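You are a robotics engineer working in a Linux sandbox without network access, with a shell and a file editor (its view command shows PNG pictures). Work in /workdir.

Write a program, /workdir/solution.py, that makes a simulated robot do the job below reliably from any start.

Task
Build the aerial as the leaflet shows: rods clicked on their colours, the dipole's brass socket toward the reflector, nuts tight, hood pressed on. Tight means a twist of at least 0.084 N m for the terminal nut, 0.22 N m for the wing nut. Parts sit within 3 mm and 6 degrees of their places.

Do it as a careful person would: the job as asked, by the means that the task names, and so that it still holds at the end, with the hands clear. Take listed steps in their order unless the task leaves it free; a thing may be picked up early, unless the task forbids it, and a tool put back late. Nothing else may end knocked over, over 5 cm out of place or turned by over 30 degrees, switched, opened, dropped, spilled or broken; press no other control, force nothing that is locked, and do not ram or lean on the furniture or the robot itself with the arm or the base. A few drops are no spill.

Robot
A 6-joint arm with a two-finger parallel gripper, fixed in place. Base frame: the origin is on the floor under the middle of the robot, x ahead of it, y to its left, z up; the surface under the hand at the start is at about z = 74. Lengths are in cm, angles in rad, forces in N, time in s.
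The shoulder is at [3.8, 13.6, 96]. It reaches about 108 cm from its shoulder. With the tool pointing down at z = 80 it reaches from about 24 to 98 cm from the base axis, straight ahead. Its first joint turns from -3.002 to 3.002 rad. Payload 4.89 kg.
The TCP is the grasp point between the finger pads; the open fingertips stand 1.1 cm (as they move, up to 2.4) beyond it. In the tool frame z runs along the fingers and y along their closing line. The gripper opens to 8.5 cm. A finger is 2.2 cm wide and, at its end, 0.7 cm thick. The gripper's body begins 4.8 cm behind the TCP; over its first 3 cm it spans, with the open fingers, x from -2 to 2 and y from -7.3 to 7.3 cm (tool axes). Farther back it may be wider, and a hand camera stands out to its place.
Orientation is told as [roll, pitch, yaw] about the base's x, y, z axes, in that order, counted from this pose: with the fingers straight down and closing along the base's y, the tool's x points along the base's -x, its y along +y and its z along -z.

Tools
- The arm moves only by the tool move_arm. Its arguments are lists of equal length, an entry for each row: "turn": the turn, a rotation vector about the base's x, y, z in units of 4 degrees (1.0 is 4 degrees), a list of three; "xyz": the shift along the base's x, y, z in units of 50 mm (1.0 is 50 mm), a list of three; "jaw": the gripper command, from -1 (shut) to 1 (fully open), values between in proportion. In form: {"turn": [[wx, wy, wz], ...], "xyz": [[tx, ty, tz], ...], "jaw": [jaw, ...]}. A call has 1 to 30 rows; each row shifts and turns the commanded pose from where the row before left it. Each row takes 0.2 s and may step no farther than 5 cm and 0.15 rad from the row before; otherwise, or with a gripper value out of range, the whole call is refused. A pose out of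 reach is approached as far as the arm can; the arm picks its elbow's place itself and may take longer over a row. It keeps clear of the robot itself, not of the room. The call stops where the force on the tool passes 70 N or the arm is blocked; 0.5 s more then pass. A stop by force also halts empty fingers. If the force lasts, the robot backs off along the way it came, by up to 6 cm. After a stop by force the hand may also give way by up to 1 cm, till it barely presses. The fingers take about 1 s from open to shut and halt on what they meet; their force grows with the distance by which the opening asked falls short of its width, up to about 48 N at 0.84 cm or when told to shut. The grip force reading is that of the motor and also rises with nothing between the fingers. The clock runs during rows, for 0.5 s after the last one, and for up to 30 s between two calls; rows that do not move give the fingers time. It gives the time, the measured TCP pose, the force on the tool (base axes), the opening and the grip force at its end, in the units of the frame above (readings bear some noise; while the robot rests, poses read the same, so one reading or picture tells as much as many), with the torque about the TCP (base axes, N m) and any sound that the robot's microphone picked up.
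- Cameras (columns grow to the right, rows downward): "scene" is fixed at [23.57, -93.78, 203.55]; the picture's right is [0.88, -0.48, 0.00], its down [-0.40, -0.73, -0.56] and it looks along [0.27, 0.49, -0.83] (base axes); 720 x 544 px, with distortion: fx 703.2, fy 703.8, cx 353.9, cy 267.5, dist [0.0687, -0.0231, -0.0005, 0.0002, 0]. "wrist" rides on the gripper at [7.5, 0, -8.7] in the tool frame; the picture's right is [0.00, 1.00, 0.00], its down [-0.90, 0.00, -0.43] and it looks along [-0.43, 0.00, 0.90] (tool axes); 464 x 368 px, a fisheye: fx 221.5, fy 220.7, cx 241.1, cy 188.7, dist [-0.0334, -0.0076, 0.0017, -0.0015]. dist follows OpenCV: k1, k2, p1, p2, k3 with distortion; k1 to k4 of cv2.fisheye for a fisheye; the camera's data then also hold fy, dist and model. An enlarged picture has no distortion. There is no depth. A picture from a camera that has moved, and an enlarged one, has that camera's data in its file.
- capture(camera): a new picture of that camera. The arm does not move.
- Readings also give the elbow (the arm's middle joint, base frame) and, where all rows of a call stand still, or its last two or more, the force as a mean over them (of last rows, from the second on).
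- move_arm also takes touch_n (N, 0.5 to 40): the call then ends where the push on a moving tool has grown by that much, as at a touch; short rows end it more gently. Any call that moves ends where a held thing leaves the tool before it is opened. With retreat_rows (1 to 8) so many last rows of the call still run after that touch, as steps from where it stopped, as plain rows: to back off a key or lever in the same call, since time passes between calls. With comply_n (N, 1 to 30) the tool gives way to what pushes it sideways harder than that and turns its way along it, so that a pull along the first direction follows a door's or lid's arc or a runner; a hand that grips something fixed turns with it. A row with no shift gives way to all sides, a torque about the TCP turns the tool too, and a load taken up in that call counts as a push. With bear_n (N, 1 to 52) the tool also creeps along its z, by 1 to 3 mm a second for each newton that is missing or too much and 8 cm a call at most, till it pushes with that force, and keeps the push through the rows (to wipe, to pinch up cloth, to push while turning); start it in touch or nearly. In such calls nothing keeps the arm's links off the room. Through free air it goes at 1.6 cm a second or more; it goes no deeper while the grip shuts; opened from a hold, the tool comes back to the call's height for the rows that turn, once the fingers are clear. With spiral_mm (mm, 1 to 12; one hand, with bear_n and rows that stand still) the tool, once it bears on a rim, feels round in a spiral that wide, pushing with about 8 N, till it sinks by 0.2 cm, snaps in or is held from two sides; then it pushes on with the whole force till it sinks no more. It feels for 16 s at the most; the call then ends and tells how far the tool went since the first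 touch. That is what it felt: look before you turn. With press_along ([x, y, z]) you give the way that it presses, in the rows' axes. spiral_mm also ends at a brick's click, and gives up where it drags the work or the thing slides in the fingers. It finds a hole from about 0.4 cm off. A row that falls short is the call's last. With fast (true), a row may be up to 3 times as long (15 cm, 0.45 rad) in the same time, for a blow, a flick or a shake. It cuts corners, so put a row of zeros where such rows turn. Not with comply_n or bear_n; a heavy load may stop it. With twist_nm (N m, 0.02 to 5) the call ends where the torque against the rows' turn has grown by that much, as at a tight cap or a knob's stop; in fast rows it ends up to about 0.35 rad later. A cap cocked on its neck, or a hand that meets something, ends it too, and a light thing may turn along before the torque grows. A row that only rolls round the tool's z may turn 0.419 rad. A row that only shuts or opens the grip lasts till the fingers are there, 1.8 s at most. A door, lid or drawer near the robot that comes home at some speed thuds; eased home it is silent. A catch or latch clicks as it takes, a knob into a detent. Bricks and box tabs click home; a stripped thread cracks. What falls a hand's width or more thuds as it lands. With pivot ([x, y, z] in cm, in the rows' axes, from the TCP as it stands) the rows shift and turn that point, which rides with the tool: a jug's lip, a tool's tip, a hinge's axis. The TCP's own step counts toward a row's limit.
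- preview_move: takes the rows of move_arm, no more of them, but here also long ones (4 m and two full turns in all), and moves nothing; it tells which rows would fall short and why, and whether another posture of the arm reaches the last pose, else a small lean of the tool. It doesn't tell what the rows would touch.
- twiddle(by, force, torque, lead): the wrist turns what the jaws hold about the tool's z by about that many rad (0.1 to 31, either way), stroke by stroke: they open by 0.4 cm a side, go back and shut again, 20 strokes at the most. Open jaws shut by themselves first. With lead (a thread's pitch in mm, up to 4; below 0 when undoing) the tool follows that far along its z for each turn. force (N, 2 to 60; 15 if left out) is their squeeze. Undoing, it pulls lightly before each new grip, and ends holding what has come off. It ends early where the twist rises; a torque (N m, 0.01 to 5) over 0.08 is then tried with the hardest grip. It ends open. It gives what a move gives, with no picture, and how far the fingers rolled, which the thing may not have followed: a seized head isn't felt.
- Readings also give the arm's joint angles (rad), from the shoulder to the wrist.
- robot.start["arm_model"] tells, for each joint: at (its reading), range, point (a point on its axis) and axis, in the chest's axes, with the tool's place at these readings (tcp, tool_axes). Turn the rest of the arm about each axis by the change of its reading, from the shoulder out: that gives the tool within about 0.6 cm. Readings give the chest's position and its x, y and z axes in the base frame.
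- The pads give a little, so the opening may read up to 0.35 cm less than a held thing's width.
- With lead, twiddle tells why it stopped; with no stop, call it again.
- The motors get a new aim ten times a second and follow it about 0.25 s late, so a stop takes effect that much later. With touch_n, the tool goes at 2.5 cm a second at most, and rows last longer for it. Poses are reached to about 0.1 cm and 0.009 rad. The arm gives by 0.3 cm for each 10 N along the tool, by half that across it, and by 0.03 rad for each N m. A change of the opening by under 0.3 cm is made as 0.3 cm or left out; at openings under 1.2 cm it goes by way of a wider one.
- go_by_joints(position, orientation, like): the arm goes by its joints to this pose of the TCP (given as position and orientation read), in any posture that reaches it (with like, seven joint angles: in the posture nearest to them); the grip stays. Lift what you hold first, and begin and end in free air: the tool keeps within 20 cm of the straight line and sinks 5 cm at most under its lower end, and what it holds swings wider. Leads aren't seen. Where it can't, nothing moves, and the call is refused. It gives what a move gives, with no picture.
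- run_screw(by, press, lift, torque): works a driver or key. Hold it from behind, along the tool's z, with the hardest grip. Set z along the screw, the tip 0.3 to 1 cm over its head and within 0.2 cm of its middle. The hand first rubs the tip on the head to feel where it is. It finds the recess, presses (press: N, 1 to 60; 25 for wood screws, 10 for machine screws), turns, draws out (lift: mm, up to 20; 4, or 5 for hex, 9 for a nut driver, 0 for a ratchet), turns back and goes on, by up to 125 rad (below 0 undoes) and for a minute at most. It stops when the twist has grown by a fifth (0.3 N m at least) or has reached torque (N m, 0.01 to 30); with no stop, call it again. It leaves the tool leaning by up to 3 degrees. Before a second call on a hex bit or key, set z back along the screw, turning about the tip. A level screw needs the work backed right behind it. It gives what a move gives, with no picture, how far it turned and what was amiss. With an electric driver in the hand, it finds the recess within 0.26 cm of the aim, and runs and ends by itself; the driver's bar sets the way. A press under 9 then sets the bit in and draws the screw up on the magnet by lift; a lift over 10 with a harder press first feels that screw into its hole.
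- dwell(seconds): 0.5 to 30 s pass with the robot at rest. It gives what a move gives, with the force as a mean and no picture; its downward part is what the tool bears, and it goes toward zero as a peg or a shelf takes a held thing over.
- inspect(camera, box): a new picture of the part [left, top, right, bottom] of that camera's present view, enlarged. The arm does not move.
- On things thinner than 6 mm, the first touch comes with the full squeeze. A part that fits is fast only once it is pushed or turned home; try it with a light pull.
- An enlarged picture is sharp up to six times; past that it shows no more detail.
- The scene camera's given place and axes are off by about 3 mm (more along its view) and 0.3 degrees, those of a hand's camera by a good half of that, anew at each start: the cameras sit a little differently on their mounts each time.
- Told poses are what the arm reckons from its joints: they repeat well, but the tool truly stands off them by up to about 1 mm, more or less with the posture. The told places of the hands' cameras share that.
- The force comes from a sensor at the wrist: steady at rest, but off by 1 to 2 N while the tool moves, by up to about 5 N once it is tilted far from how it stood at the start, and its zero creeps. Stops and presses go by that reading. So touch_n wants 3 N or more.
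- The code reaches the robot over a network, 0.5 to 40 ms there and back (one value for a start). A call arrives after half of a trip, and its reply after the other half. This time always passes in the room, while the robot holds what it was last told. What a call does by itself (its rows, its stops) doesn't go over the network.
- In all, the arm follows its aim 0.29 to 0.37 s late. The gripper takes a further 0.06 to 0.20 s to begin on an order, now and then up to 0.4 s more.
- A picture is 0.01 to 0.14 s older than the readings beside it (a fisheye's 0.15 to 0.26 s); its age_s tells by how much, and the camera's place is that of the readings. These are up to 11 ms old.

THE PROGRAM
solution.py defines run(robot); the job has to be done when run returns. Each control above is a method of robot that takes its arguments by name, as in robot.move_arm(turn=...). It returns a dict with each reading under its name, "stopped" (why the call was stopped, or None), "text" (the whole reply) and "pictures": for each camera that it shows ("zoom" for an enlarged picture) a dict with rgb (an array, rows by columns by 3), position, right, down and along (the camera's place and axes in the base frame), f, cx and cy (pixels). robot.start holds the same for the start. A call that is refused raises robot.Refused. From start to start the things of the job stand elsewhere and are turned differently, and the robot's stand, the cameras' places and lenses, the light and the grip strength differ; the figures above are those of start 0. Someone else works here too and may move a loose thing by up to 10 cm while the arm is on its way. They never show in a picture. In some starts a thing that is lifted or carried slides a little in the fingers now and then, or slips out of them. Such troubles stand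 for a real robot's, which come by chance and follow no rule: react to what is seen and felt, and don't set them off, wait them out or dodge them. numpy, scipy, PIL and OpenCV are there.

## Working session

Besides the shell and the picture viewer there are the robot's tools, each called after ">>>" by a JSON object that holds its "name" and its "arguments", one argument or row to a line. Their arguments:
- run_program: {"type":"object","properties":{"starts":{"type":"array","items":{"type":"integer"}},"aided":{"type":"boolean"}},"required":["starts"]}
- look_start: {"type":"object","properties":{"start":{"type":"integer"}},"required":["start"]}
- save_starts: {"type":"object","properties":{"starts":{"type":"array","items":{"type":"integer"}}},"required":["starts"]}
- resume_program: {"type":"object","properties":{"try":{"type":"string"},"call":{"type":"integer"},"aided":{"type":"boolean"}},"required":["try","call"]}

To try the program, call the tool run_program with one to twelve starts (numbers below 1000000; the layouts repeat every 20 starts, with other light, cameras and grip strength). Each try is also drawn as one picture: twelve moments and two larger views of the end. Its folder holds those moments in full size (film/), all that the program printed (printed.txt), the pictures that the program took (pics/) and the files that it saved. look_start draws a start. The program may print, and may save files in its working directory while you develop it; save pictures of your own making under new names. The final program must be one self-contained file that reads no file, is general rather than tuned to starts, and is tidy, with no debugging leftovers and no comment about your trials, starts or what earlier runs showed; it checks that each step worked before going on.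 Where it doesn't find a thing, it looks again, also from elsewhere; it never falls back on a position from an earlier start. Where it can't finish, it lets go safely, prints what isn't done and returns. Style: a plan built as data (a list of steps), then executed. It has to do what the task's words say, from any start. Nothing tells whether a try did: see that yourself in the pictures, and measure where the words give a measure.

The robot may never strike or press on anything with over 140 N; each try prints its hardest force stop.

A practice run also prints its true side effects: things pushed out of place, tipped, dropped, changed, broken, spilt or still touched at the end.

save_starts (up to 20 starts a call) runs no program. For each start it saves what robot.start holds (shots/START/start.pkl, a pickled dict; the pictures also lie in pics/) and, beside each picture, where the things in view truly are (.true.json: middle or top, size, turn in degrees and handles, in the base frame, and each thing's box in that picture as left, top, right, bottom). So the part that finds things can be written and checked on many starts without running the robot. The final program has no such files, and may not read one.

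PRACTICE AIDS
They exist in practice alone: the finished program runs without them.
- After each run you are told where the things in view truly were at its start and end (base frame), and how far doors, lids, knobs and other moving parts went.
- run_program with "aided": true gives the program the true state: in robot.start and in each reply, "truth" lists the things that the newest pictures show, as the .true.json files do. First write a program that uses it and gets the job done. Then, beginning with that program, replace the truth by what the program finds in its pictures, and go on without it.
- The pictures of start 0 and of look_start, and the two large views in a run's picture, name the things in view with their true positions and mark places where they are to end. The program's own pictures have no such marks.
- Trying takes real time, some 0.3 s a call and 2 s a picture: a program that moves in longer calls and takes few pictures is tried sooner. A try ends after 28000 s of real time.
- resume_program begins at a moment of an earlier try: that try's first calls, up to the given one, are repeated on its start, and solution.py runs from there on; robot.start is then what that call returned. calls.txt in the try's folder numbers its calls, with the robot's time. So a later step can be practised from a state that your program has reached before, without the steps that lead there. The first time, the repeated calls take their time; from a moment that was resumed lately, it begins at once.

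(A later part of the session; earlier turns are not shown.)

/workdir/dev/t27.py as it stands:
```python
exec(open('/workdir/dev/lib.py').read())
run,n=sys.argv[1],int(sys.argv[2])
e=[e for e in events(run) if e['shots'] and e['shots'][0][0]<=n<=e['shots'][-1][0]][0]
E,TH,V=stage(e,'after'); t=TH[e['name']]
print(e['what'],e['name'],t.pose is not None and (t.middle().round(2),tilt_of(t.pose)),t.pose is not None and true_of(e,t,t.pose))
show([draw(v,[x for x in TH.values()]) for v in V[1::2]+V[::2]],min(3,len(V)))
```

>>> {"name": "run_program", "arguments": {
  "starts": [61,64,65,67,68,70],
  "aided": true
}}

```text
start 61: the program ran to its end; ended at 1300 s after 995 calls; force stops 0; side effects: none; picture: runs/039_start61/film.png
truly, at the start (base frame, cm): reflector bar middle [56.2, 22.6, 75.0], turned 34.0 degrees; balun board middle [41.8, 13.5, 74.6], turned 137.0 degrees; wing nut middle [82.6, -4.4, 74.7], turned -1.0 degrees; folded dipole middle [83.2, 12.7, 76.1], turned -136.0 degrees; terminal nut middle [38.7, 8.8, 74.6], turned -73.0 degrees; terminal nut middle [58.8, -1.4, 74.6], turned 3.0 degrees; weather hood middle [66.3, -17.2, 75.9], turned -45.0 degrees; director rod middle [32.4, 52.3, 75.0], turned 99.0 degrees; director rod middle [7.3, 65.4, 75.0], turned 107.0 degrees; director rod middle [36.4, 18.6, 75.0], turned 152.0 degrees; director rod middle [4.6, 53.9, 75.0], turned -142.0 degrees; director rod middle [24.7, 32.4, 75.0], turned -71.0 degrees
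truly, at the end (base frame, cm): reflector bar middle [30.6, 43.6, 80.3], turned 100.0 degrees; balun board middle [41.8, 13.5, 74.6], turned 137.0 degrees; wing nut middle [82.6, -4.4, 74.7], turned -1.0 degrees; folded dipole middle [83.2, 12.7, 76.1], turned -136.0 degrees; terminal nut middle [38.7, 8.8, 74.6], turned -73.0 degrees; terminal nut middle [58.8, -1.4, 74.6], turned 3.0 degrees; weather hood middle [66.3, -17.2, 75.9], turned -45.0 degrees; director rod middle [32.4, 52.3, 75.0], turned 99.0 degrees; director rod middle [7.3, 65.4, 75.0], turned 107.0 degrees; director rod middle [36.4, 18.6, 75.0], turned 152.0 degrees; director rod middle [4.6, 53.9, 75.0], turned -142.0 degrees; director rod middle [28.5, 65.3, 75.0], turned 106.0 degrees; long batten middle [13.9, 53.1, 75.2], turned -37.0 degrees
 125 SETBACK the reflector does not stay in its seat op [1.8, 2.88, 2.88, None]
lay_on, reflector: the reflector does not stay in its seat
 239 SETBACK the reflector is not to be found op [8.51, None, 8.51, None]
lay_on, reflector: the reflector is not to be found
 365 SETBACK the reflector is not to be found op [8.51, None, 8.51, None]
lay_on, reflector: the reflector is not to be found
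 491 SETBACK the reflector is not to be found op [8.51, None, 8.51, None]
lay_on, reflector: the reflector is not to be found
 617 SETBACK the reflector is not to be found op [8.51, None, 8.51, None]
lay_on, reflector: the reflector is not to be found
 743 SETBACK the reflector is not to be found op [8.51, None, 8.51, None]
lay_on, reflector: the reflector is not to be found
 869 SETBACK the reflector is not to be found op [8.51, None, 8.51, None]
lay_on, reflector: the reflector is not to be found
 995 SETBACK the reflector is not to be found op [8.51, None, 8.51, None]
lay_on, reflector: the reflector is not to be found
 995 FAILED lay_on reflector

start 64: the program ran to its end; ended at 1520 s after 1133 calls; force stops 0; side effects: none; picture: runs/039_start64/film.png
truly, at the start (base frame, cm): reflector bar middle [39.8, -60.2, 75.0], turned 167.0 degrees; balun board middle [65.0, -30.9, 74.6], turned -80.0 degrees; wing nut middle [40.5, -24.6, 74.7], turned 86.0 degrees; folded dipole middle [56.1, -60.1, 76.1], turned 78.0 degrees; terminal nut middle [63.7, -14.6, 74.6], turned -151.0 degrees; terminal nut middle [73.4, -39.0, 74.6], turned 24.0 degrees; weather hood middle [63.0, -22.1, 75.8], turned 123.0 degrees; director rod middle [43.4, 18.4, 75.0], turned -138.0 degrees; director rod middle [53.9, 42.4, 75.0], turned 125.0 degrees; director rod middle [43.9, -13.7, 75.0], turned 175.0 degrees; director rod middle [65.7, 14.5, 75.0], turned 171.0 degrees; director rod middle [37.2, 2.9, 75.0], turned -33.0 degrees; leaflet middle [85.9, 2.2, 87.3], turned -83.0 degrees; short batten middle [52.8, -40.0, 75.2], turned -90.0 degrees; long batten middle [53.3, 22.7, 75.2], turned -114.0 degrees
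truly, at the end (base frame, cm): reflector bar middle [56.3, 7.8, 79.8], turned -90.0 degrees; wing nut middle [56.3, 7.8, 81.7], turned 72.0 degrees; folded dipole middle [56.3, 0.5, 81.0], turned -90.0 degrees; weather hood middle [56.3, 0.0, 83.2], turned 89.0 degrees; director rod middle [56.3, -6.5, 80.3], turned -90.0 degrees; director rod middle [56.3, -12.0, 80.3], turned -90.0 degrees; director rod middle [56.3, -17.5, 80.3], turned -90.0 degrees; director rod middle [56.3, -23.0, 80.3], turned 89.0 degrees; director rod middle [56.3, -28.5, 80.3], turned 90.0 degrees; short batten middle [52.8, -40.0, 75.2], turned -90.0 degrees; narrow board middle [53.3, -51.8, 74.4], turned -90.0 degrees; leaflet middle [85.9, 2.2, 87.3], turned -83.0 degrees
  87 SETBACK the red rod has moved op [None, 4.04, 4.04, None]
make_room, reflector: the red rod has moved
1133 BUILT

start 65: the program ran to its end; ended at 1471 s after 981 calls; force stops 0; side effects: none; picture: runs/039_start65/film.png
truly, at the start (base frame, cm): reflector bar middle [69.0, 24.5, 75.6], turned -67.0 degrees; balun board middle [59.0, 6.6, 74.6], turned 42.0 degrees; wing nut middle [72.7, 0.1, 74.7], turned -92.0 degrees; folded dipole middle [81.5, -12.7, 76.3], turned 96.0 degrees; terminal nut middle [61.0, -9.5, 74.6], turned 165.0 degrees; terminal nut middle [55.6, -2.6, 74.6], turned -134.0 degrees; weather hood middle [77.2, -32.5, 75.4], turned 118.0 degrees; director rod middle [59.9, 35.7, 75.0], turned -113.0 degrees; director rod middle [53.3, 51.1, 75.0], turned -21.0 degrees; director rod middle [86.4, 19.8, 75.0], turned 173.0 degrees; director rod middle [78.9, 53.8, 75.0], turned -62.0 degrees; director rod middle [68.6, 67.8, 75.0], turned 88.0 degrees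; short batten middle [74.8, -11.0, 75.2], turned -87.0 degrees; long batten middle [60.7, 49.1, 75.2], turned -89.0 degrees
truly, at the end (base frame, cm): reflector bar middle [71.3, 37.7, 79.8], turned -90.0 degrees; wing nut middle [71.3, 37.8, 81.7], turned 66.0 degrees; folded dipole middle [71.3, 30.5, 81.0], turned -90.0 degrees; weather hood middle [71.3, 30.0, 83.1], turned 90.0 degrees; director rod middle [71.3, 23.5, 80.3], turned 90.0 degrees; director rod middle [71.3, 18.0, 80.3], turned -90.0 degrees; director rod middle [71.3, 12.5, 80.3], turned -90.0 degrees; director rod middle [71.3, 7.0, 80.3], turned -90.0 degrees; director rod middle [71.3, 1.5, 80.3], turned 90.0 degrees; short batten middle [74.8, -11.0, 75.2], turned -87.0 degrees; narrow board middle [68.3, -21.8, 74.4], turned -90.0 degrees; leaflet middle [103.3, 24.1, 87.3], turned -87.0 degrees
 190 SETBACK the wing nut slipped out of the fingers op [3.72, 3.72, 2.76, 2.76]
screw_on, wing nut: the wing nut slipped out of the fingers
 541 SETBACK the hood slipped out of the fingers op [4.2, 4.2, 3.77, 3.77]
click_on, hood: the hood slipped out of the fingers
 846 SETBACK the blue rod has moved op [None, 4.0, 4.0, None]
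click_on, blue rod: the blue rod has moved
 937 SETBACK the blue rod does not go onto its seat op [2.0, 2.0, 2.0, 2.0]
click_on, blue rod: the blue rod does not go onto its seat
 981 BUILT

start 67: the program ran to its end; ended at 1319 s after 891 calls; force stops 1, the hardest at 70 N; side effects: none; picture: runs/039_start67/film.png
truly, at the start (base frame, cm): reflector bar middle [60.5, 21.7, 75.6], turned -172.0 degrees; balun board middle [77.8, -11.6, 75.2], turned -142.0 degrees; wing nut middle [94.1, -4.6, 74.7], turned -43.0 degrees; folded dipole middle [94.9, 14.7, 76.1], turned -173.0 degrees; terminal nut middle [92.1, -8.0, 74.6], turned -138.0 degrees; terminal nut middle [62.1, -3.4, 74.6], turned 158.0 degrees; weather hood middle [69.3, -7.0, 75.4], turned -102.0 degrees; director rod middle [46.1, 28.4, 75.0], turned -73.0 degrees; director rod middle [16.8, 62.6, 75.0], turned 161.0 degrees; director rod middle [54.9, 44.8, 75.0], turned -12.0 degrees; director rod middle [43.1, 62.0, 75.0], turned 126.0 degrees; director rod middle [37.3, 36.2, 75.0], turned -25.0 degrees; long batten middle [35.9, 54.3, 75.2], turned -45.0 degrees
truly, at the end (base frame, cm): reflector bar middle [44.9, 41.8, 79.8], turned -45.0 degrees; wing nut middle [44.9, 41.8, 81.7], turned 99.0 degrees; folded dipole middle [50.1, 36.6, 81.0], turned -45.0 degrees; weather hood middle [50.4, 36.3, 83.1], turned -45.0 degrees; director rod middle [55.0, 31.7, 80.3], turned 136.0 degrees; director rod middle [58.9, 27.8, 80.3], turned -45.0 degrees; director rod middle [62.8, 23.9, 80.3], turned -45.0 degrees; director rod middle [66.7, 20.0, 80.3], turned -45.0 degrees; director rod middle [70.6, 16.1, 80.3], turned 135.0 degrees; short batten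 middle [76.2, 5.5, 75.2], turned -45.0 degrees; narrow board middle [87.7, -1.6, 74.4], turned -44.0 degrees; leaflet middle [77.0, 50.6, 87.3], turned -46.0 degrees
 131 SETBACK the blue rod has moved op [None, 3.48, 3.48, None]
make_room, reflector: the blue rod has moved
 200 SETBACK the wing nut slipped out of the fingers op [3.72, 3.68, 2.8, 2.8]
screw_on, wing nut: the wing nut slipped out of the fingers
 690 SETBACK the orange rod slipped out of the fingers op [2.56, 2.56, 1.64, 1.64]
click_on, orange rod: the orange rod slipped out of the fingers
 891 BUILT

start 68: the program ran to its end; ended at 1321 s after 1022 calls; force stops 0; side effects: none; picture: runs/039_start68/film.png
truly, at the start (base frame, cm): reflector bar middle [69.6, -50.8, 75.0], turned 57.0 degrees; balun board middle [54.3, -62.5, 75.1], turned 130.0 degrees; wing nut middle [61.0, -62.0, 74.7], turned 50.0 degrees; folded dipole middle [45.1, -18.7, 76.1], turned 145.0 degrees; terminal nut middle [35.9, -43.4, 74.6], turned -121.0 degrees; terminal nut middle [37.5, -48.7, 74.6], turned 175.0 degrees; weather hood middle [37.2, -65.7, 75.4], turned -15.0 degrees; director rod middle [68.6, -4.2, 75.0], turned 21.0 degrees; director rod middle [50.3, 35.0, 75.0], turned 121.0 degrees; director rod middle [58.5, 20.9, 75.0], turned 48.0 degrees; director rod middle [47.0, 2.2, 75.0], turned 91.0 degrees; director rod middle [42.4, 21.7, 75.0], turned -131.0 degrees; leaflet middle [88.1, -11.3, 87.3], turned -90.0 degrees
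truly, at the end (base frame, cm): reflector bar middle [56.3, 2.8, 79.8], turned 90.0 degrees; balun board middle [54.3, -62.5, 75.1], turned 130.0 degrees; wing nut middle [62.2, -62.6, 74.6], turned 51.0 degrees; folded dipole middle [45.1, -18.7, 76.1], turned 145.0 degrees; terminal nut middle [35.9, -43.4, 74.6], turned -121.0 degrees; terminal nut middle [37.5, -48.7, 74.6], turned 175.0 degrees; weather hood middle [37.2, -65.7, 75.4], turned -15.0 degrees; director rod middle [71.5, 15.0, 75.0], turned -75.0 degrees; director rod middle [42.4, 21.7, 75.0], turned -131.0 degrees; narrow board middle [56.3, -57.9, 74.4], turned -83.0 degrees; short batten middle [52.8, -45.0, 75.2], turned -90.0 degrees
 132 SETBACK the reflector has moved op [None, 2.75, 2.75, None]
lay_on, reflector: the reflector has moved
 194 SETBACK the fingers did not close on the wing nut as they should op [2.68, 0.8, 2.72, 2.68]
screw_on, wing nut: the fingers did not close on the wing nut as they should
 210 SETBACK the fingers did not close on the wing nut as they should op [2.64, 0.8, 2.68, 2.68]
screw_on, wing nut: the fingers did not close on the wing nut as they should
 226 SETBACK the fingers did not close on the wing nut as they should op [2.72, 0.84, 2.72, 2.72]
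screw_on, wing nut: the fingers did not close on the wing nut as they should
 376 SETBACK the wing nut is not to be found op [8.51, None, 8.51, None]
screw_on, wing nut: the wing nut is not to be found
 545 SETBACK the wing nut is not to be found op [8.51, None, 8.51, None]
screw_on, wing nut: the wing nut is not to be found
 723 SETBACK the wing nut is not to be found op [None, 8.47, None, None]
screw_on, wing nut: the wing nut is not to be found
 901 SETBACK the wing nut is not to be found op [None, 8.51, None, None]
screw_on, wing nut: the wing nut is not to be found
1022 SETBACK the wing nut has moved op [None, 4.71, 4.71, None]
screw_on, wing nut: the wing nut has moved
1022 FAILED screw_on wing nut

start 70: the program ran to its end; ended at 901 s after 553 calls; force stops 0; side effects: none; picture: runs/039_start70/film.png
truly, at the start (base frame, cm): reflector bar middle [70.2, -53.8, 75.0], turned 177.0 degrees; balun board middle [64.3, -26.0, 74.6], turned 159.0 degrees; wing nut middle [35.7, -24.4, 74.7], turned -30.0 degrees; folded dipole middle [47.1, -45.4, 76.8], turned -91.0 degrees; terminal nut middle [46.1, -27.4, 74.6], turned -110.0 degrees; terminal nut middle [48.9, -22.4, 74.6], turned -17.0 degrees; weather hood middle [68.8, -13.8, 75.4], turned 132.0 degrees; director rod middle [46.2, 5.1, 75.0], turned 0.0 degrees; director rod middle [68.7, 22.0, 75.0], turned 146.0 degrees; director rod middle [64.6, 1.1, 75.0], turned 149.0 degrees; director rod middle [58.7, 38.6, 75.0], turned -82.0 degrees; director rod middle [37.4, 0.8, 75.0], turned 170.0 degrees; long batten middle [61.5, 21.8, 75.2], turned -105.0 degrees; leaflet middle [89.6, -6.2, 87.3], turned -90.0 degrees
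truly, at the end (base frame, cm): reflector bar middle [56.3, 7.7, 79.8], turned -90.0 degrees; wing nut middle [56.3, 7.8, 81.7], turned 60.0 degrees; folded dipole middle [56.3, 0.5, 81.0], turned -90.0 degrees; weather hood middle [56.3, 0.0, 83.2], turned 90.0 degrees; director rod middle [44.8, 29.0, 75.0], turned 15.0 degrees; director rod middle [68.7, 22.0, 75.0], turned 146.0 degrees; director rod middle [47.8, 47.0, 75.5], turned -75.0 degrees; director rod middle [58.7, 38.6, 75.0], turned -82.0 degrees; director rod middle [37.4, 0.8, 75.0], turned 170.0 degrees; long batten middle [61.5, 21.8, 75.2], turned -105.0 degrees; leaflet middle [89.6, -6.2, 87.3], turned -90.0 degrees
 490 SETBACK the hood does not click op [0.0, 0.0, 0.0, 0.0]
click_on, hood: the hood does not click
 499 SETBACK there is no way to grip the hood op [None, 8.53, None, None]
click_on, hood: there is no way to grip the hood
 508 SETBACK there is no way to grip the hood op [None, 8.53, None, None]
click_on, hood: there is no way to grip the hood
 517 SETBACK there is no way to grip the hood op [None, 8.53, None, None]
click_on, hood: there is no way to grip the hood
 526 SETBACK there is no way to grip the hood op [None, 8.53, None, None]
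click_on, hood: there is no way to grip the hood
 535 SETBACK there is no way to grip the hood op [None, 8.53, None, None]
click_on, hood: there is no way to grip the hood
 544 SETBACK there is no way to grip the hood op [None, 8.53, None, None]
click_on, hood: there is no way to grip the hood
 553 SETBACK there is no way to grip the hood op [None, 8.53, None, None]
click_on, hood: there is no way to grip the hood
 553 FAILED click_on hood
```

```bash
cd /workdir; head -40 runs/039_start61/log.txt | cut -c1-220; echo; grep -n "" runs/039_start70/log.txt | tail -42 | head -30 | cut -c1-220
```

```text
  21 identify missing []
  57 study wing nut True [82.7 -4.3 74.7] tilt 90 lift 0.01 ERR [0.10 0.09 -0.03] tilt 90/90
  66 study first nut True [58.9 -1.3 74.6] tilt 90 lift 0.00 ERR [0.12 0.06 0.03] tilt 90/90
  75 study second nut True [38.8 8.9 74.7] tilt 88 lift 0.04 ERR [0.11 0.06 0.08] tilt 89/90
  75 === done True find jig t 90.3 cpu 24
  84 study blue rod True [24.8 32.5 75.0] tilt 89 lift 0.00 ERR [0.09 0.08 0.00] tilt 90/90
  84 pick blue rod w2.52 lean 0/0 hold [1.03 0.00 1.65] out [0.0 0.0 3.0] to [28.7 65.1 75.0] tilt 89
  90   gripped 2.56
  93   in_hand blue rod near [0.10 0.12 0.00][0.0 -0.0 -0.0] 0.44 far [0.11 0.12 0.00][-0.0 -2.0 0.0] 0.42 ERR [0.10 0.06 -0.00] tilt 90/90
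  95     move_arm {'touch_n': 3} 8 p [28.80 64.27 76.66] F [-0.2 -0.1 0.2] M [0.00 0.05 0.00] op 2.56 stopped in row 8: touch 
  98 === done True make_room reflector t 123.7 cpu 27
 107 study reflector True [56.3 22.6 75.0] tilt 0 lift -0.00 ERR [0.10 0.04 0.00] tilt 0/0
 107 pick reflector w1.80 lean 0/0 hold [-7.56 0.00 2.33] out [0.0 -0.0 3.0] to [30.8 41.8 80.0] tilt 0
 113   gripped 1.8
 115   in_hand reflector near [0.04 0.03 0.00][0.0 -0.1 0.0] 0.55 far [-0.21 0.02 0.02][0.0 -0.8 0.0] 0.62 ERR [-0.12 -0.02 -0.02] tilt 0/0
 117     move_arm {'touch_n': 5} 12 p [25.56 36.50 83.99] F [0.1 0.3 -0.5] M [-0.06 0.05 0.02] op 1.8 stopped in row 4: touch 
 119     move_arm {'bear_n': 8, 'spiral_mm': 4, 'press_along': [0, 0, -1]} 10 p [25.78 36.56 80.31] F [0.6 0.7 -0.4] M [-0.09 0.07 0.01] op 1.8 stopped in row 10: it sank and bears again, or is held from two sides the to
 122   brought reflector [-0.02 -0.32 -0.11]
 125   still_there reflector False
 125 SETBACK the reflector does not stay in its seat op [1.8, 2.88, 2.88, None]
 134 study reflector False
 155 identify missing ['reflector']
 176 identify missing ['reflector']
 197 identify missing ['reflector']
 218 identify missing ['reflector']
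 239 identify missing ['reflector']
 239 SETBACK the reflector is not to be found op [8.51, None, 8.51, None]
 260 identify missing ['reflector']
 281 identify missing ['reflector']
 302 identify missing ['reflector']
 323 identify missing ['reflector']
 344 identify missing ['reflector']
 365 identify missing ['reflector']
 365 SETBACK the reflector is not to be found op [8.51, None, 8.51, None]
 386 identify missing ['reflector']
 407 identify missing ['reflector']
 428 identify missing ['reflector']
 449 identify missing ['reflector']
 470 identify missing ['reflector']
 491 identify missing ['reflector']

83: 383     move_arm {'bear_n': 4} 16 p [54.21 -0.06 85.91] F [-1.9 -2.1 3.7] M [0.00 0.13 0.02] op 1.3  
84: 390     move_arm {'twist_nm': 0.077} 8 p [54.35 0.20 85.83] F [-1.4 1.5 0.4] M [0.05 -0.20 -0.06] op 1.19 stopped in row 8: the torque grew by the amount asked 
85: 393   stroke first nut [0.13 0.20 -0.01] [3.0 7.3 -0.2] [0.46 0.47 0.47]
86: 395 === done True screw_on first nut t 557.1 cpu 46
87: 404 study second nut True [46.0 -27.5 74.6] tilt 89 lift -0.00 ERR [-0.06 -0.08 0.02] tilt 90/90
88: 404 pick second nut w1.32 lean 49/40 hold [-0.29 0.00 2.48] out [0.0 -0.0 3.0] to [38.9 -40.0 74.0] tilt 0
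89: 410   gripped 1.3
90: 412   in_hand second nut near [0.16 -0.07 0.00][0.0 0.0 -0.0] 0.68 far [0.12 -0.07 0.07][-0.0 0.1 0.0] 0.72 ERR [-0.07 -0.05 -0.03] tilt 0/0
91: 414     move_arm {'touch_n': 3} 8 p [38.57 -38.32 76.63] F [-0.7 1.4 0.1] M [-0.19 -0.04 0.05] op 1.3 stopped in row 8: touch 
92: 426 study second nut True [38.9 -40.1 74.8] tilt 0 lift -0.00 ERR [-0.06 -0.09 0.05] tilt 0/0
93: 426 pick second nut w1.32 lean 0/0 hold [0.00 0.00 2.39] out [0.0 0.0 3.0] to [58.4 -0.1 82.1] tilt 0
94: 432   gripped 1.3
95: 434   in_hand second nut near [0.14 -0.06 0.00][-0.0 -0.0 -0.0] 0.73 far [0.16 -0.06 -0.01][-0.0 -0.1 -0.0] 0.78 ERR [-0.06 -0.08 0.01] tilt 0/0
96: 436     move_arm {'touch_n': 5} 7 p [58.56 -0.01 85.93] F [0.6 0.5 0.2] M [-0.08 0.11 0.02] op 1.3 stopped in row 6: touch 
97: 437   brought second nut [-0.03 -0.02 0.61]
98: 439     move_arm {'bear_n': 4} 16 p [58.42 -0.07 85.89] F [-7.3 -1.3 5.6] M [-0.12 0.27 0.02] op 1.19  
99: 449   stroke second nut [0.00 -0.03 -0.02] [1.4 1.6 2.8] [0.14 0.13 0.12]
100: 451 === done True screw_on second nut t 634.6 cpu 50
101: 460 study hood True [68.8 -13.8 75.4] tilt 0 lift -0.01 ERR [-0.01 -0.02 0.04] tilt 0/0
102: 460 pick hood w4.20 lean 0/0 hold [-0.00 -0.00 2.12] out [0.0 0.0 3.0] to [56.3 -0.1 81.5] tilt 0
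103: 466   gripped 4.21
104: 468   in_hand hood near [-0.01 -0.08 0.00][-0.0 -0.1 0.0] 0.58 far [-0.01 -0.07 0.03][0.0 -1.1 -0.0] 0.69 ERR [-0.04 -0.10 0.00] tilt 0/0
105: 470     move_arm {'touch_n': 5} 14 p [56.26 -0.05 85.26] F [1.1 0.7 0.4] M [-0.09 0.18 0.00] op 4.21 stopped in row 14: touch 
106: 471   brought hood [0.06 -0.00 0.18]
107: 477     move_arm {'touch_n': 3} 13 p [56.31 -0.09 87.09] F [0.9 -0.1 0.7] M [0.02 0.13 -0.02] op 0.0 stopped in row 6: touch 
108: 490 SETBACK the hood does not click op [0.0, 0.0, 0.0, 0.0]
109: 499 study hood True [56.3 -0.1 83.1] tilt 0 lift 7.65 ERR [-0.01 -0.09 -0.08] tilt 0/0
110: 499 SETBACK there is no way to grip the hood op [None, 8.53, None, None]
111: 508 study hood True [56.3 -0.1 83.1] tilt 0 lift 7.67 ERR [-0.00 -0.08 -0.06] tilt 0/0
112: 508 SETBACK there is no way to grip the hood op [None, 8.53, None, None]
```

```bash
cd /workdir; grep -h -B8 "done True click_on hood" runs/037_*/log.txt runs/039_*/log.txt | grep -v "study\|pick\|gripped" | cut -c1-200
```

```text
 941   in_hand hood near [0.02 0.08 0.00][-0.0 -0.0 -0.0] 0.67 far [0.02 0.08 0.05][-0.0 -0.5 -0.0] 0.65 ERR [-0.09 0.11 0.04] tilt 0/0
 943     move_arm {'touch_n': 5} 14 p [61.28 5.03 85.56] F [0.4 -0.5 1.0] M [0.05 0.06 0.01] op 4.21 stopped in row 13: touch 
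 944   brought hood [0.03 0.06 0.40]
 950     move_arm {'touch_n': 3} 13 p [61.19 5.12 86.98] F [0.6 -0.5 1.0] M [0.07 0.03 0.02] op 0.0 stopped in row 7: touch 
 955     move_arm {} 2 p [61.20 5.12 86.83] F [-5.2 0.1 20.5] M [0.08 0.22 0.04] op 0.0  heard: snap
 956 === done True click_on hood t 1353.5 cpu 96
--
 630   in_hand hood near [-0.03 -0.00 -0.00][0.0 0.0 -0.0] 0.54 far [-0.08 -0.02 0.16][-0.0 2.4 0.0] 0.75 ERR [0.01 0.01 0.17] tilt 0/5
 632     move_arm {'touch_n': 5} 14 p [59.02 -0.00 85.62] F [0.2 -0.1 1.9] M [0.00 -0.01 0.01] op 4.2 stopped in row 13: touch 
 634     move_arm {'bear_n': 8, 'spiral_mm': 4, 'press_along': [0, 0, -1]} 10 p [58.83 -0.10 85.22] F [0.1 0.3 1.4] M [0.11 0.04 0.01] op 4.2 stopped in row 10: it sank and bears again, or is held fro
 637     move_arm {'touch_n': 5} 3 p [58.91 -0.05 85.29] F [-0.4 -0.2 1.8] M [0.07 -0.05 0.02] op 4.2 stopped in row 3: touch 
 638   brought hood [0.03 -0.05 0.23]
 644     move_arm {'touch_n': 3} 12 p [61.43 -0.01 87.01] F [0.6 -0.8 1.6] M [0.10 0.04 0.01] op 0.0 stopped in row 7: touch 
 650     move_arm {} 2 p [61.42 -0.01 86.82] F [-4.5 0.0 25.3] M [0.17 0.26 0.02] op 0.0  heard: snap
 651 === done True click_on hood t 991.0 cpu 60
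--
 773   in_hand hood near [-0.11 0.04 -0.00][0.0 0.0 0.0] 0.55 far [-0.11 0.04 -0.06][0.0 -0.9 -0.0] 0.76 ERR [0.09 0.03 -0.05] tilt 0/0
 775     move_arm {'touch_n': 5} 14 p [66.25 -0.00 85.47] F [0.5 0.0 0.2] M [-0.01 0.10 -0.01] op 4.2 stopped in row 14: touch 
 776   brought hood [0.05 -0.00 0.33]
 782     move_arm {'touch_n': 3} 13 p [66.41 -0.03 87.03] F [0.5 -0.7 1.2] M [0.09 0.10 0.02] op 0.0 stopped in row 7: touch 
 787     move_arm {} 2 p [66.43 -0.00 86.86] F [-3.2 -0.5 18.9] M [0.02 0.20 -0.02] op 0.0  heard: snap
 788 === done True click_on hood t 1123.0 cpu 78
--
 819   in_hand hood near [0.03 -0.04 0.00][-0.0 -0.0 -0.0] 0.75 far [0.04 -0.04 -0.02][0.0 -0.6 -0.0] 0.78 ERR [-0.01 -0.08 -0.09] tilt 0/0
 821     move_arm {'touch_n': 5} 14 p [56.32 0.00 85.48] F [0.0 0.1 1.2] M [-0.10 0.03 0.00] op 4.2 stopped in row 14: touch 
 823     move_arm {'bear_n': 8, 'spiral_mm': 4, 'press_along': [0, 0, -1]} 10 p [56.26 -0.11 85.22] F [0.7 1.0 1.7] M [-0.05 0.10 0.00] op 4.2 stopped in row 10: it sank and bears again, or is held fr
 826     move_arm {'touch_n': 5} 3 p [56.28 -0.06 85.22] F [0.0 -0.2 1.3] M [0.09 -0.04 -0.01] op 4.2 stopped in row 3: touch 
 827   brought hood [0.03 -0.06 0.19]
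 833     move_arm {'touch_n': 3} 13 p [56.29 -0.10 87.04] F [0.0 -0.2 1.9] M [0.05 -0.01 0.03] op 0.0 stopped in row 7: touch 
 840     move_arm {} 2 p [56.36 -0.12 86.93] F [-4.6 1.7 32.3] M [0.12 0.26 -0.07] op 0.0  heard: snap
 841     move_arm {} 3 p [56.27 -0.12 89.31] F [0.2 0.2 0.8] M [-0.04 0.06 0.03] op 0.0  heard: pop
 841 === done True click_on hood t 1119.7 cpu 55
--
 579   in_hand hood near [0.10 0.09 0.00][0.0 -0.0 -0.0] 0.64 far [0.11 0.09 0.01][0.0 0.2 -0.0] 0.76 ERR [0.07 0.10 0.05] tilt 0/1
 581     move_arm {'touch_n': 5} 14 p [71.54 29.94 85.31] F [-1.9 -1.6 1.4] M [0.24 -0.19 0.02] op 4.2 stopped in row 14: touch 
 582   brought hood [-0.02 0.00 0.22]
 588     move_arm {'touch_n': 3} 12 p [71.49 30.05 87.01] F [-0.1 -1.2 1.2] M [0.16 -0.07 0.02] op 0.0 stopped in row 7: touch 
 595     move_arm {} 2 p [71.46 30.06 86.86] F [-6.1 -1.3 25.8] M [0.22 0.00 0.02] op 0.0  heard: snap
 596 === done True click_on hood t 912.7 cpu 58
--
 626   in_hand hood near [0.02 -0.07 -0.00][-0.0 -0.0 -0.0] 0.68 far [0.04 -0.07 -0.04][0.0 -1.0 -0.0] 0.69 ERR [0.04 -0.01 -0.08] tilt 1/1
 628     move_arm {'touch_n': 5} 14 p [50.50 36.37 85.20] F [-0.1 -0.3 1.1] M [0.05 -0.05 -0.02] op 4.2 stopped in row 14: touch 
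 629   brought hood [0.02 0.04 0.09]
 635     move_arm {'touch_n': 3} 12 p [50.53 36.28 87.03] F [0.1 0.3 1.1] M [-0.03 0.01 -0.01] op 0.0 stopped in row 6: touch 
 640     move_arm {} 2 p [50.51 36.29 86.89] F [-4.7 -1.8 22.0] M [-0.12 0.08 -0.04] op 0.0  heard: snap
 641 === done True click_on hood t 972.6 cpu 60
```

```bash
cd /workdir; sed -n 62,100p runs/039_start70/log.txt | cut -c1-200; echo; grep -A60 "done True lay_on balun" runs/039_start64/log.txt | grep -v "study\|gripped" | head -64 | cut -c1-220
```

```text
 309   gripped 1.8
 311   in_hand balun near [0.18 -0.07 0.00][0.0 0.2 -0.0] 0.58 far [0.14 -0.07 0.10][-0.0 -0.2 -0.0] 0.55 ERR [-0.08 -0.11 0.04] tilt 1/1
 313     move_arm {'touch_n': 5} 8 p [56.46 0.03 85.10] F [0.5 -0.3 -0.3] M [0.03 0.08 0.00] op 1.8 stopped in row 8: touch 
 314   brought balun [-0.02 0.02 0.16]
 317 === done True lay_on balun t 456.1 cpu 41
 326 study first nut True [48.9 -22.5 74.6] tilt 89 lift -0.00 ERR [0.03 -0.11 0.02] tilt 90/90
 326 pick first nut w1.32 lean 0/0 hold [0.00 0.00 1.94] out [0.0 0.0 3.0] to [38.7 -33.2 74.6] tilt 89
 332   gripped 1.3
 334   in_hand first nut near [-0.11 -0.05 -0.00][-0.0 0.0 -0.0] 0.74 far [-0.10 -0.08 -0.02][-0.0 -0.1 -0.0] 0.63 ERR [-0.03 -0.14 0.01] tilt 90/90
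 336     move_arm {'touch_n': 3} 8 p [38.91 -33.88 76.52] F [1.0 -0.6 0.4] M [0.05 0.15 0.01] op 1.3 stopped in row 8: touch 
 348 study first nut True [38.7 -34.0 74.6] tilt 90 lift -0.00 ERR [-0.05 -0.09 0.02] tilt 90/90
 348 pick first nut w1.32 lean 50/40 hold [-0.29 0.00 2.48] out [0.0 0.0 3.0] to [38.9 -40.0 74.0] tilt 0
 354   gripped 1.19
 356   in_hand first nut near [0.13 -0.04 0.00][-0.0 0.0 0.0] 0.68 far [0.08 -0.04 0.09][-0.0 0.0 0.0] 0.88 ERR [-0.05 -0.06 0.02] tilt 0/1
 358     move_arm {'touch_n': 3} 8 p [38.54 -38.24 76.62] F [-0.2 1.3 0.3] M [-0.15 0.02 0.01] op 1.19 stopped in row 8: touch 
 370 study first nut True [38.9 -40.0 74.8] tilt 0 lift -0.00 ERR [-0.07 -0.05 0.05] tilt 0/0
 370 pick first nut w1.32 lean 0/0 hold [-0.00 -0.00 2.39] out [0.0 0.0 3.0] to [54.2 -0.1 82.1] tilt 0
 376   gripped 1.3
 378   in_hand first nut near [0.05 -0.05 0.00][0.0 -0.0 0.0] 0.63 far [0.09 -0.05 -0.06][-0.0 -0.2 -0.0] 0.72 ERR [0.01 -0.10 0.04] tilt 0/0
 380     move_arm {'touch_n': 5} 7 p [54.32 -0.00 85.95] F [-0.1 0.1 0.4] M [-0.02 0.09 0.02] op 1.3 stopped in row 6: touch 
 381   brought first nut [-0.01 -0.02 0.59]
 383     move_arm {'bear_n': 4} 16 p [54.21 -0.06 85.91] F [-1.9 -2.1 3.7] M [0.00 0.13 0.02] op 1.3  
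 390     move_arm {'twist_nm': 0.077} 8 p [54.35 0.20 85.83] F [-1.4 1.5 0.4] M [0.05 -0.20 -0.06] op 1.19 stopped in row 8: the torque grew by the amount asked 
 393   stroke first nut [0.13 0.20 -0.01] [3.0 7.3 -0.2] [0.46 0.47 0.47]
 395 === done True screw_on first nut t 557.1 cpu 46
 404 study second nut True [46.0 -27.5 74.6] tilt 89 lift -0.00 ERR [-0.06 -0.08 0.02] tilt 90/90
 404 pick second nut w1.32 lean 49/40 hold [-0.29 0.00 2.48] out [0.0 -0.0 3.0] to [38.9 -40.0 74.0] tilt 0
 410   gripped 1.3
 412   in_hand second nut near [0.16 -0.07 0.00][0.0 0.0 -0.0] 0.68 far [0.12 -0.07 0.07][-0.0 0.1 0.0] 0.72 ERR [-0.07 -0.05 -0.03] tilt 0/0
 414     move_arm {'touch_n': 3} 8 p [38.57 -38.32 76.63] F [-0.7 1.4 0.1] M [-0.19 -0.04 0.05] op 1.3 stopped in row 8: touch 
 426 study second nut True [38.9 -40.1 74.8] tilt 0 lift -0.00 ERR [-0.06 -0.09 0.05] tilt 0/0
 426 pick second nut w1.32 lean 0/0 hold [0.00 0.00 2.39] out [0.0 0.0 3.0] to [58.4 -0.1 82.1] tilt 0
 432   gripped 1.3
 434   in_hand second nut near [0.14 -0.06 0.00][-0.0 -0.0 -0.0] 0.73 far [0.16 -0.06 -0.01][-0.0 -0.1 -0.0] 0.78 ERR [-0.06 -0.08 0.01] tilt 0/0
 436     move_arm {'touch_n': 5} 7 p [58.56 -0.01 85.93] F [0.6 0.5 0.2] M [-0.08 0.11 0.02] op 1.3 stopped in row 6: touch 
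 437   brought second nut [-0.03 -0.02 0.61]
 439     move_arm {'bear_n': 4} 16 p [58.42 -0.07 85.89] F [-7.3 -1.3 5.6] M [-0.12 0.27 0.02] op 1.19  
 449   stroke second nut [0.00 -0.03 -0.02] [1.4 1.6 2.8] [0.14 0.13 0.12]
 451 === done True screw_on second nut t 634.6 cpu 50

 335 === done True lay_on balun t 490.3 cpu 45
 344 pick first nut w1.32 lean 24/65 hold [-0.11 -0.00 2.35] out [-0.0 0.0 3.0] to [39.9 -31.0 74.0] tilt 0
 352   in_hand first nut near [-0.19 -0.04 -0.00][-0.0 0.0 -0.0] 0.72 far [-0.11 -0.04 -0.14][-0.0 0.6 -0.0] 0.85 ERR [-0.03 -0.14 -0.10] tilt 0/1
 354     move_arm {'touch_n': 3} 8 p [40.43 -32.87 76.06] F [-0.3 1.3 3.3] M [-0.30 -0.11 0.04] op 1.28  
 365 pick first nut w1.32 lean 0/0 hold [0.00 0.00 2.39] out [0.0 0.0 3.0] to [54.2 -0.1 82.0] tilt 0
 373   in_hand first nut near [0.02 -0.01 0.00][0.0 -0.0 0.0] 0.71 far [0.05 -0.01 -0.05][0.0 -0.4 0.0] 0.76 ERR [-0.05 -0.03 0.03] tilt 0/0
 375     move_arm {'touch_n': 5} 7 p [54.19 -0.03 85.89] F [-0.6 -0.6 0.3] M [0.05 -0.11 0.01] op 1.2 stopped in row 5: touch 
 376   brought first nut [-0.02 0.01 0.65]
 378     move_arm {'bear_n': 4} 16 p [54.26 0.00 85.88] F [2.0 2.0 1.6] M [0.01 -0.20 0.04] op 1.2  
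 385     move_arm {'twist_nm': 0.077} 8 p [54.35 0.24 85.78] F [-1.1 0.6 2.9] M [0.26 -0.13 -0.03] op 1.2 stopped in row 8: the torque grew by the amount asked 
 388   stroke first nut [0.17 0.23 -0.01] [3.6 5.3 2.2] [0.40 0.41 0.42]
 390 === done True screw_on first nut t 566.4 cpu 48
 399 pick second nut w1.32 lean 40/50 hold [-0.10 0.00 2.50] out [0.0 0.0 3.0] to [66.5 -40.0 74.0] tilt 0
 408   in_hand second nut near [0.09 0.12 0.00][0.0 -0.0 -0.0] 0.60 far [0.03 0.13 0.11][0.0 -0.8 -0.0] 0.66 ERR [-0.01 -0.19 -0.12] tilt 0/0
 410     move_arm {'touch_n': 3} 8 p [68.43 -39.41 76.40] F [0.5 1.2 4.0] M [-0.11 0.08 0.06] op 1.28  
 421 pick second nut w1.32 lean 0/0 hold [0.00 0.00 2.39] out [0.0 0.0 3.0] to [58.4 -0.1 82.0] tilt 0
 429   in_hand second nut near [0.02 -0.03 0.00][0.0 -0.0 -0.0] 0.79 far [0.04 -0.03 -0.03][0.0 -0.3 -0.0] 0.80 ERR [-0.00 -0.06 -0.03] tilt 1/1
 431     move_arm {'touch_n': 5} 7 p [58.38 -0.06 85.93] F [0.1 -0.2 0.6] M [0.06 0.02 0.04] op 1.28 stopped in row 5: touch 
 432   brought second nut [-0.03 -0.04 0.65]
 434     move_arm {'bear_n': 4} 16 p [58.46 -0.05 85.89] F [-0.7 -0.5 3.4] M [0.08 -0.02 0.06] op 1.28  
 450   stroke second nut [-0.07 -0.03 -0.03] [-3.5 0.1 3.6] [0.09 0.09 0.08 0.07 0.04 0.03 0.02 0.03 0.04]
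 497   stroke second nut [-0.03 -0.02 -0.03] [-1.4 -4.0 1.0] [0.03 0.06 0.05 0.05 0.06 0.04 0.07 0.06 0.05 0.04 0.05 0.04 0.06 0.06 0.06 0.06 0.03 0.05 0.06 0.05 0.05 0.06 0.03 0.05 0.07 0.05 0.05 0.04 0.05 0.05 0.05 0.0
 545   stroke second nut [0.00 -0.02 -0.04] [-0.9 -0.5 1.0] [0.02 -0.02 0.00 -0.01 0.00 -0.01 -0.02 -0.01 0.00 -0.01 0.00 -0.02 0.01 0.00 -0.01 -0.03 0.00 0.01 -0.02 -0.01 0.02 0.05 0.01 0.00 -0.03 0.03 0.01 -0.01 0.02 0
 592   stroke second nut [-0.05 -0.04 -0.04] [-3.1 -3.3 1.5] [0.01 0.03 0.03 0.03 0.04 0.02 0.01 0.04 0.02 0.02 0.02 0.03 0.02 0.03 0.03 0.02 0.04 0.02 0.02 0.03 0.02 0.03 0.05 0.02 0.01 0.05 0.01 0.04 0.03 0.02 0.00 0.0
 640   stroke second nut [-0.04 -0.04 -0.02] [-0.7 -0.4 0.5] [0.01 0.02 0.01 0.00 -0.02 0.01 0.00 -0.02 0.02 0.01 0.01 -0.02 0.01 0.00 -0.01 -0.01 0.00 0.00 0.00 0.01 0.00 0.02 0.00 0.01 -0.01 0.01 0.00 0.00 0.00 -0.01 0
 687   stroke second nut [0.02 -0.01 -0.04] [0.3 -1.2 0.2] [0.02 0.02 0.01 0.01 0.00 0.04 0.02 0.01 0.03 0.02 0.03 0.01 0.01 0.00 0.03 0.02 0.01 0.02 0.03 0.02 0.04 0.02 0.04 0.02 0.03 0.02 0.02 0.04 0.00 0.01 0.03 0.02 
 734   stroke second nut [-0.01 -0.01 -0.02] [-0.6 -0.1 0.0] [0.01 0.00 0.01 -0.01 0.00 0.01 -0.01 0.01 -0.02 0.00 0.01 0.00 0.00 -0.01 0.00 0.02 0.01 -0.01 0.00 0.02 0.00 0.00 0.02 -0.01 0.01 0.00 0.01 -0.01 0.00 0.03 0
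 782   stroke second nut [-0.02 -0.04 -0.02] [-0.3 0.2 0.2] [0.01 0.02 0.00 0.00 0.01 0.02 0.02 0.01 0.01 0.01 0.00 0.00 0.04 0.03 0.02 0.03 0.01 0.03 0.03 0.04 0.01 0.01 0.02 0.03 0.01 0.02 0.01 0.03 0.02 0.00 0.02 0.03
 800   stroke second nut [0.05 -0.02 0.01] [-0.2 -3.8 0.9] [-0.01 0.01 -0.01 0.01 0.03 0.05 0.10 0.10 0.06 0.02 -0.04 0.07 0.10 0.13]
 802 === done True screw_on second nut t 1063.9 cpu 53
 811 pick hood w4.20 lean 4/0 hold [-0.00 -0.00 2.12] out [-0.0 0.0 3.0] to [56.3 -0.1 81.5] tilt 0
 819   in_hand hood near [0.03 -0.04 0.00][-0.0 -0.0 -0.0] 0.75 far [0.04 -0.04 -0.02][0.0 -0.6 -0.0] 0.78 ERR [-0.01 -0.08 -0.09] tilt 0/0
 821     move_arm {'touch_n': 5} 14 p [56.32 0.00 85.48] F [0.0 0.1 1.2] M [-0.10 0.03 0.00] op 4.2 stopped in row 14: touch 
 823     move_arm {'bear_n': 8, 'spiral_mm': 4, 'press_along': [0, 0, -1]} 10 p [56.26 -0.11 85.22] F [0.7 1.0 1.7] M [-0.05 0.10 0.00] op 4.2 stopped in row 10: it sank and bears again, or is held from two sides the too
 826     move_arm {'touch_n': 5} 3 p [56.28 -0.06 85.22] F [0.0 -0.2 1.3] M [0.09 -0.04 -0.01] op 4.2 stopped in row 3: touch 
 827   brought hood [0.03 -0.06 0.19]
 833     move_arm {'touch_n': 3} 13 p [56.29 -0.10 87.04] F [0.0 -0.2 1.9] M [0.05 -0.01 0.03] op 0.0 stopped in row 7: touch 
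 840     move_arm {} 2 p [56.36 -0.12 86.93] F [-4.6 1.7 32.3] M [0.12 0.26 -0.07] op 0.0  heard: snap
 841     move_arm {} 3 p [56.27 -0.12 89.31] F [0.2 0.2 0.8] M [-0.04 0.06 0.03] op 0.0  heard: pop
 841 === done True click_on hood t 1119.7 cpu 55
 841 === done True make_room red rod t 1119.7 cpu 55
 850 pick red rod w2.52 lean 49/39 hold [1.08 0.00 2.17] out [0.0 0.0 3.0] to [39.9 41.0 75.2] tilt 0
 858   in_hand red rod near [-0.02 -0.05 -0.00][0.0 0.1 -0.0] 0.40 far [-0.01 -0.05 0.01][0.0 1.2 -0.0] 0.45 ERR [0.11 -0.09 0.18] tilt 0/0
 860     move_arm {'touch_n': 3} 8 p [42.09 40.41 76.59] F [0.7 0.8 1.7] M [-0.14 -0.01 0.15] op 2.56 stopped in row 8: touch 
 872 pick red rod w2.00 lean 0/0 hold [0.00 0.00 2.52] out [-0.0 -0.0 3.0] to [56.3 -6.6 79.9] tilt 0
 880   in_hand red rod near [0.03 -0.00 0.00][0.0 0.0 -0.0] 0.38 far [-0.05 0.01 0.15][0.0 0.9 -0.0] 0.48 ERR [-0.12 -0.01 -0.03] tilt 0/1
 882     move_arm {'touch_n': 5} 9 p [56.24 -6.54 82.88] F [-0.1 -0.5 2.7] M [0.07 -0.03 0.03] op 2.0 stopped in row 9: touch 
```

```bash
cd /workdir; for r in runs/037_* runs/039_*; do python3 - $r <<'E'
import sys,pickle,zlib,base64,numpy as np
d=pickle.loads(zlib.decompress(base64.b64decode(open(sys.argv[1]+'/state_00.txt').read()))); J=d['th']['jig']['pose']; C=d['e']['correction']
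print(sys.argv[1][-2:],J[:3,3].round(2),J[2,:2].round(4),'corr',C[:3,3].round(2))
E
done; timeout 200 python3 dev/t27.py runs/039_start61 134
```

```text
62 [61.2   5.13 73.97] [-0.0006 -0.0027] corr [-0.02  0.07 -0.05]
63 [81.28 29.87 73.93] [ 0.0019 -0.0007] corr [-0.1  -0.15 -0.21]
66 [61.36 -0.   73.97] [-0.0019 -0.0036] corr [ 0.08  0.06 -0.11]
69 [ 6.635e+01 -2.000e-02  7.397e+01] [-0.0003 -0.0027] corr [ 0.14 -0.18 -0.12]
61 [36.34 36.32 73.99] [ 0.0002 -0.0034] corr [-0.14 -0.12 -0.09]
64 [56.27 -0.12 73.87] [ 0.0058 -0.0017] corr [ 0.27  0.08 -0.33]
65 [71.37 30.05 73.97] [-0.0004 -0.0059] corr [ 0.08 -0.14 -0.1 ]
67 [50.47 36.24 73.93] [ 0.0015 -0.0027] corr [-0.04 -0.09 -0.11]
68 [56.2  -5.02 73.93] [ 0.0004 -0.0018] corr [-0.01  0.06 -0.1 ]
70 [ 5.625e+01 -6.000e-02  7.394e+01] [ 0.0001 -0.0028] corr [-0.02  0.11 -0.15]
study reflector False False
```

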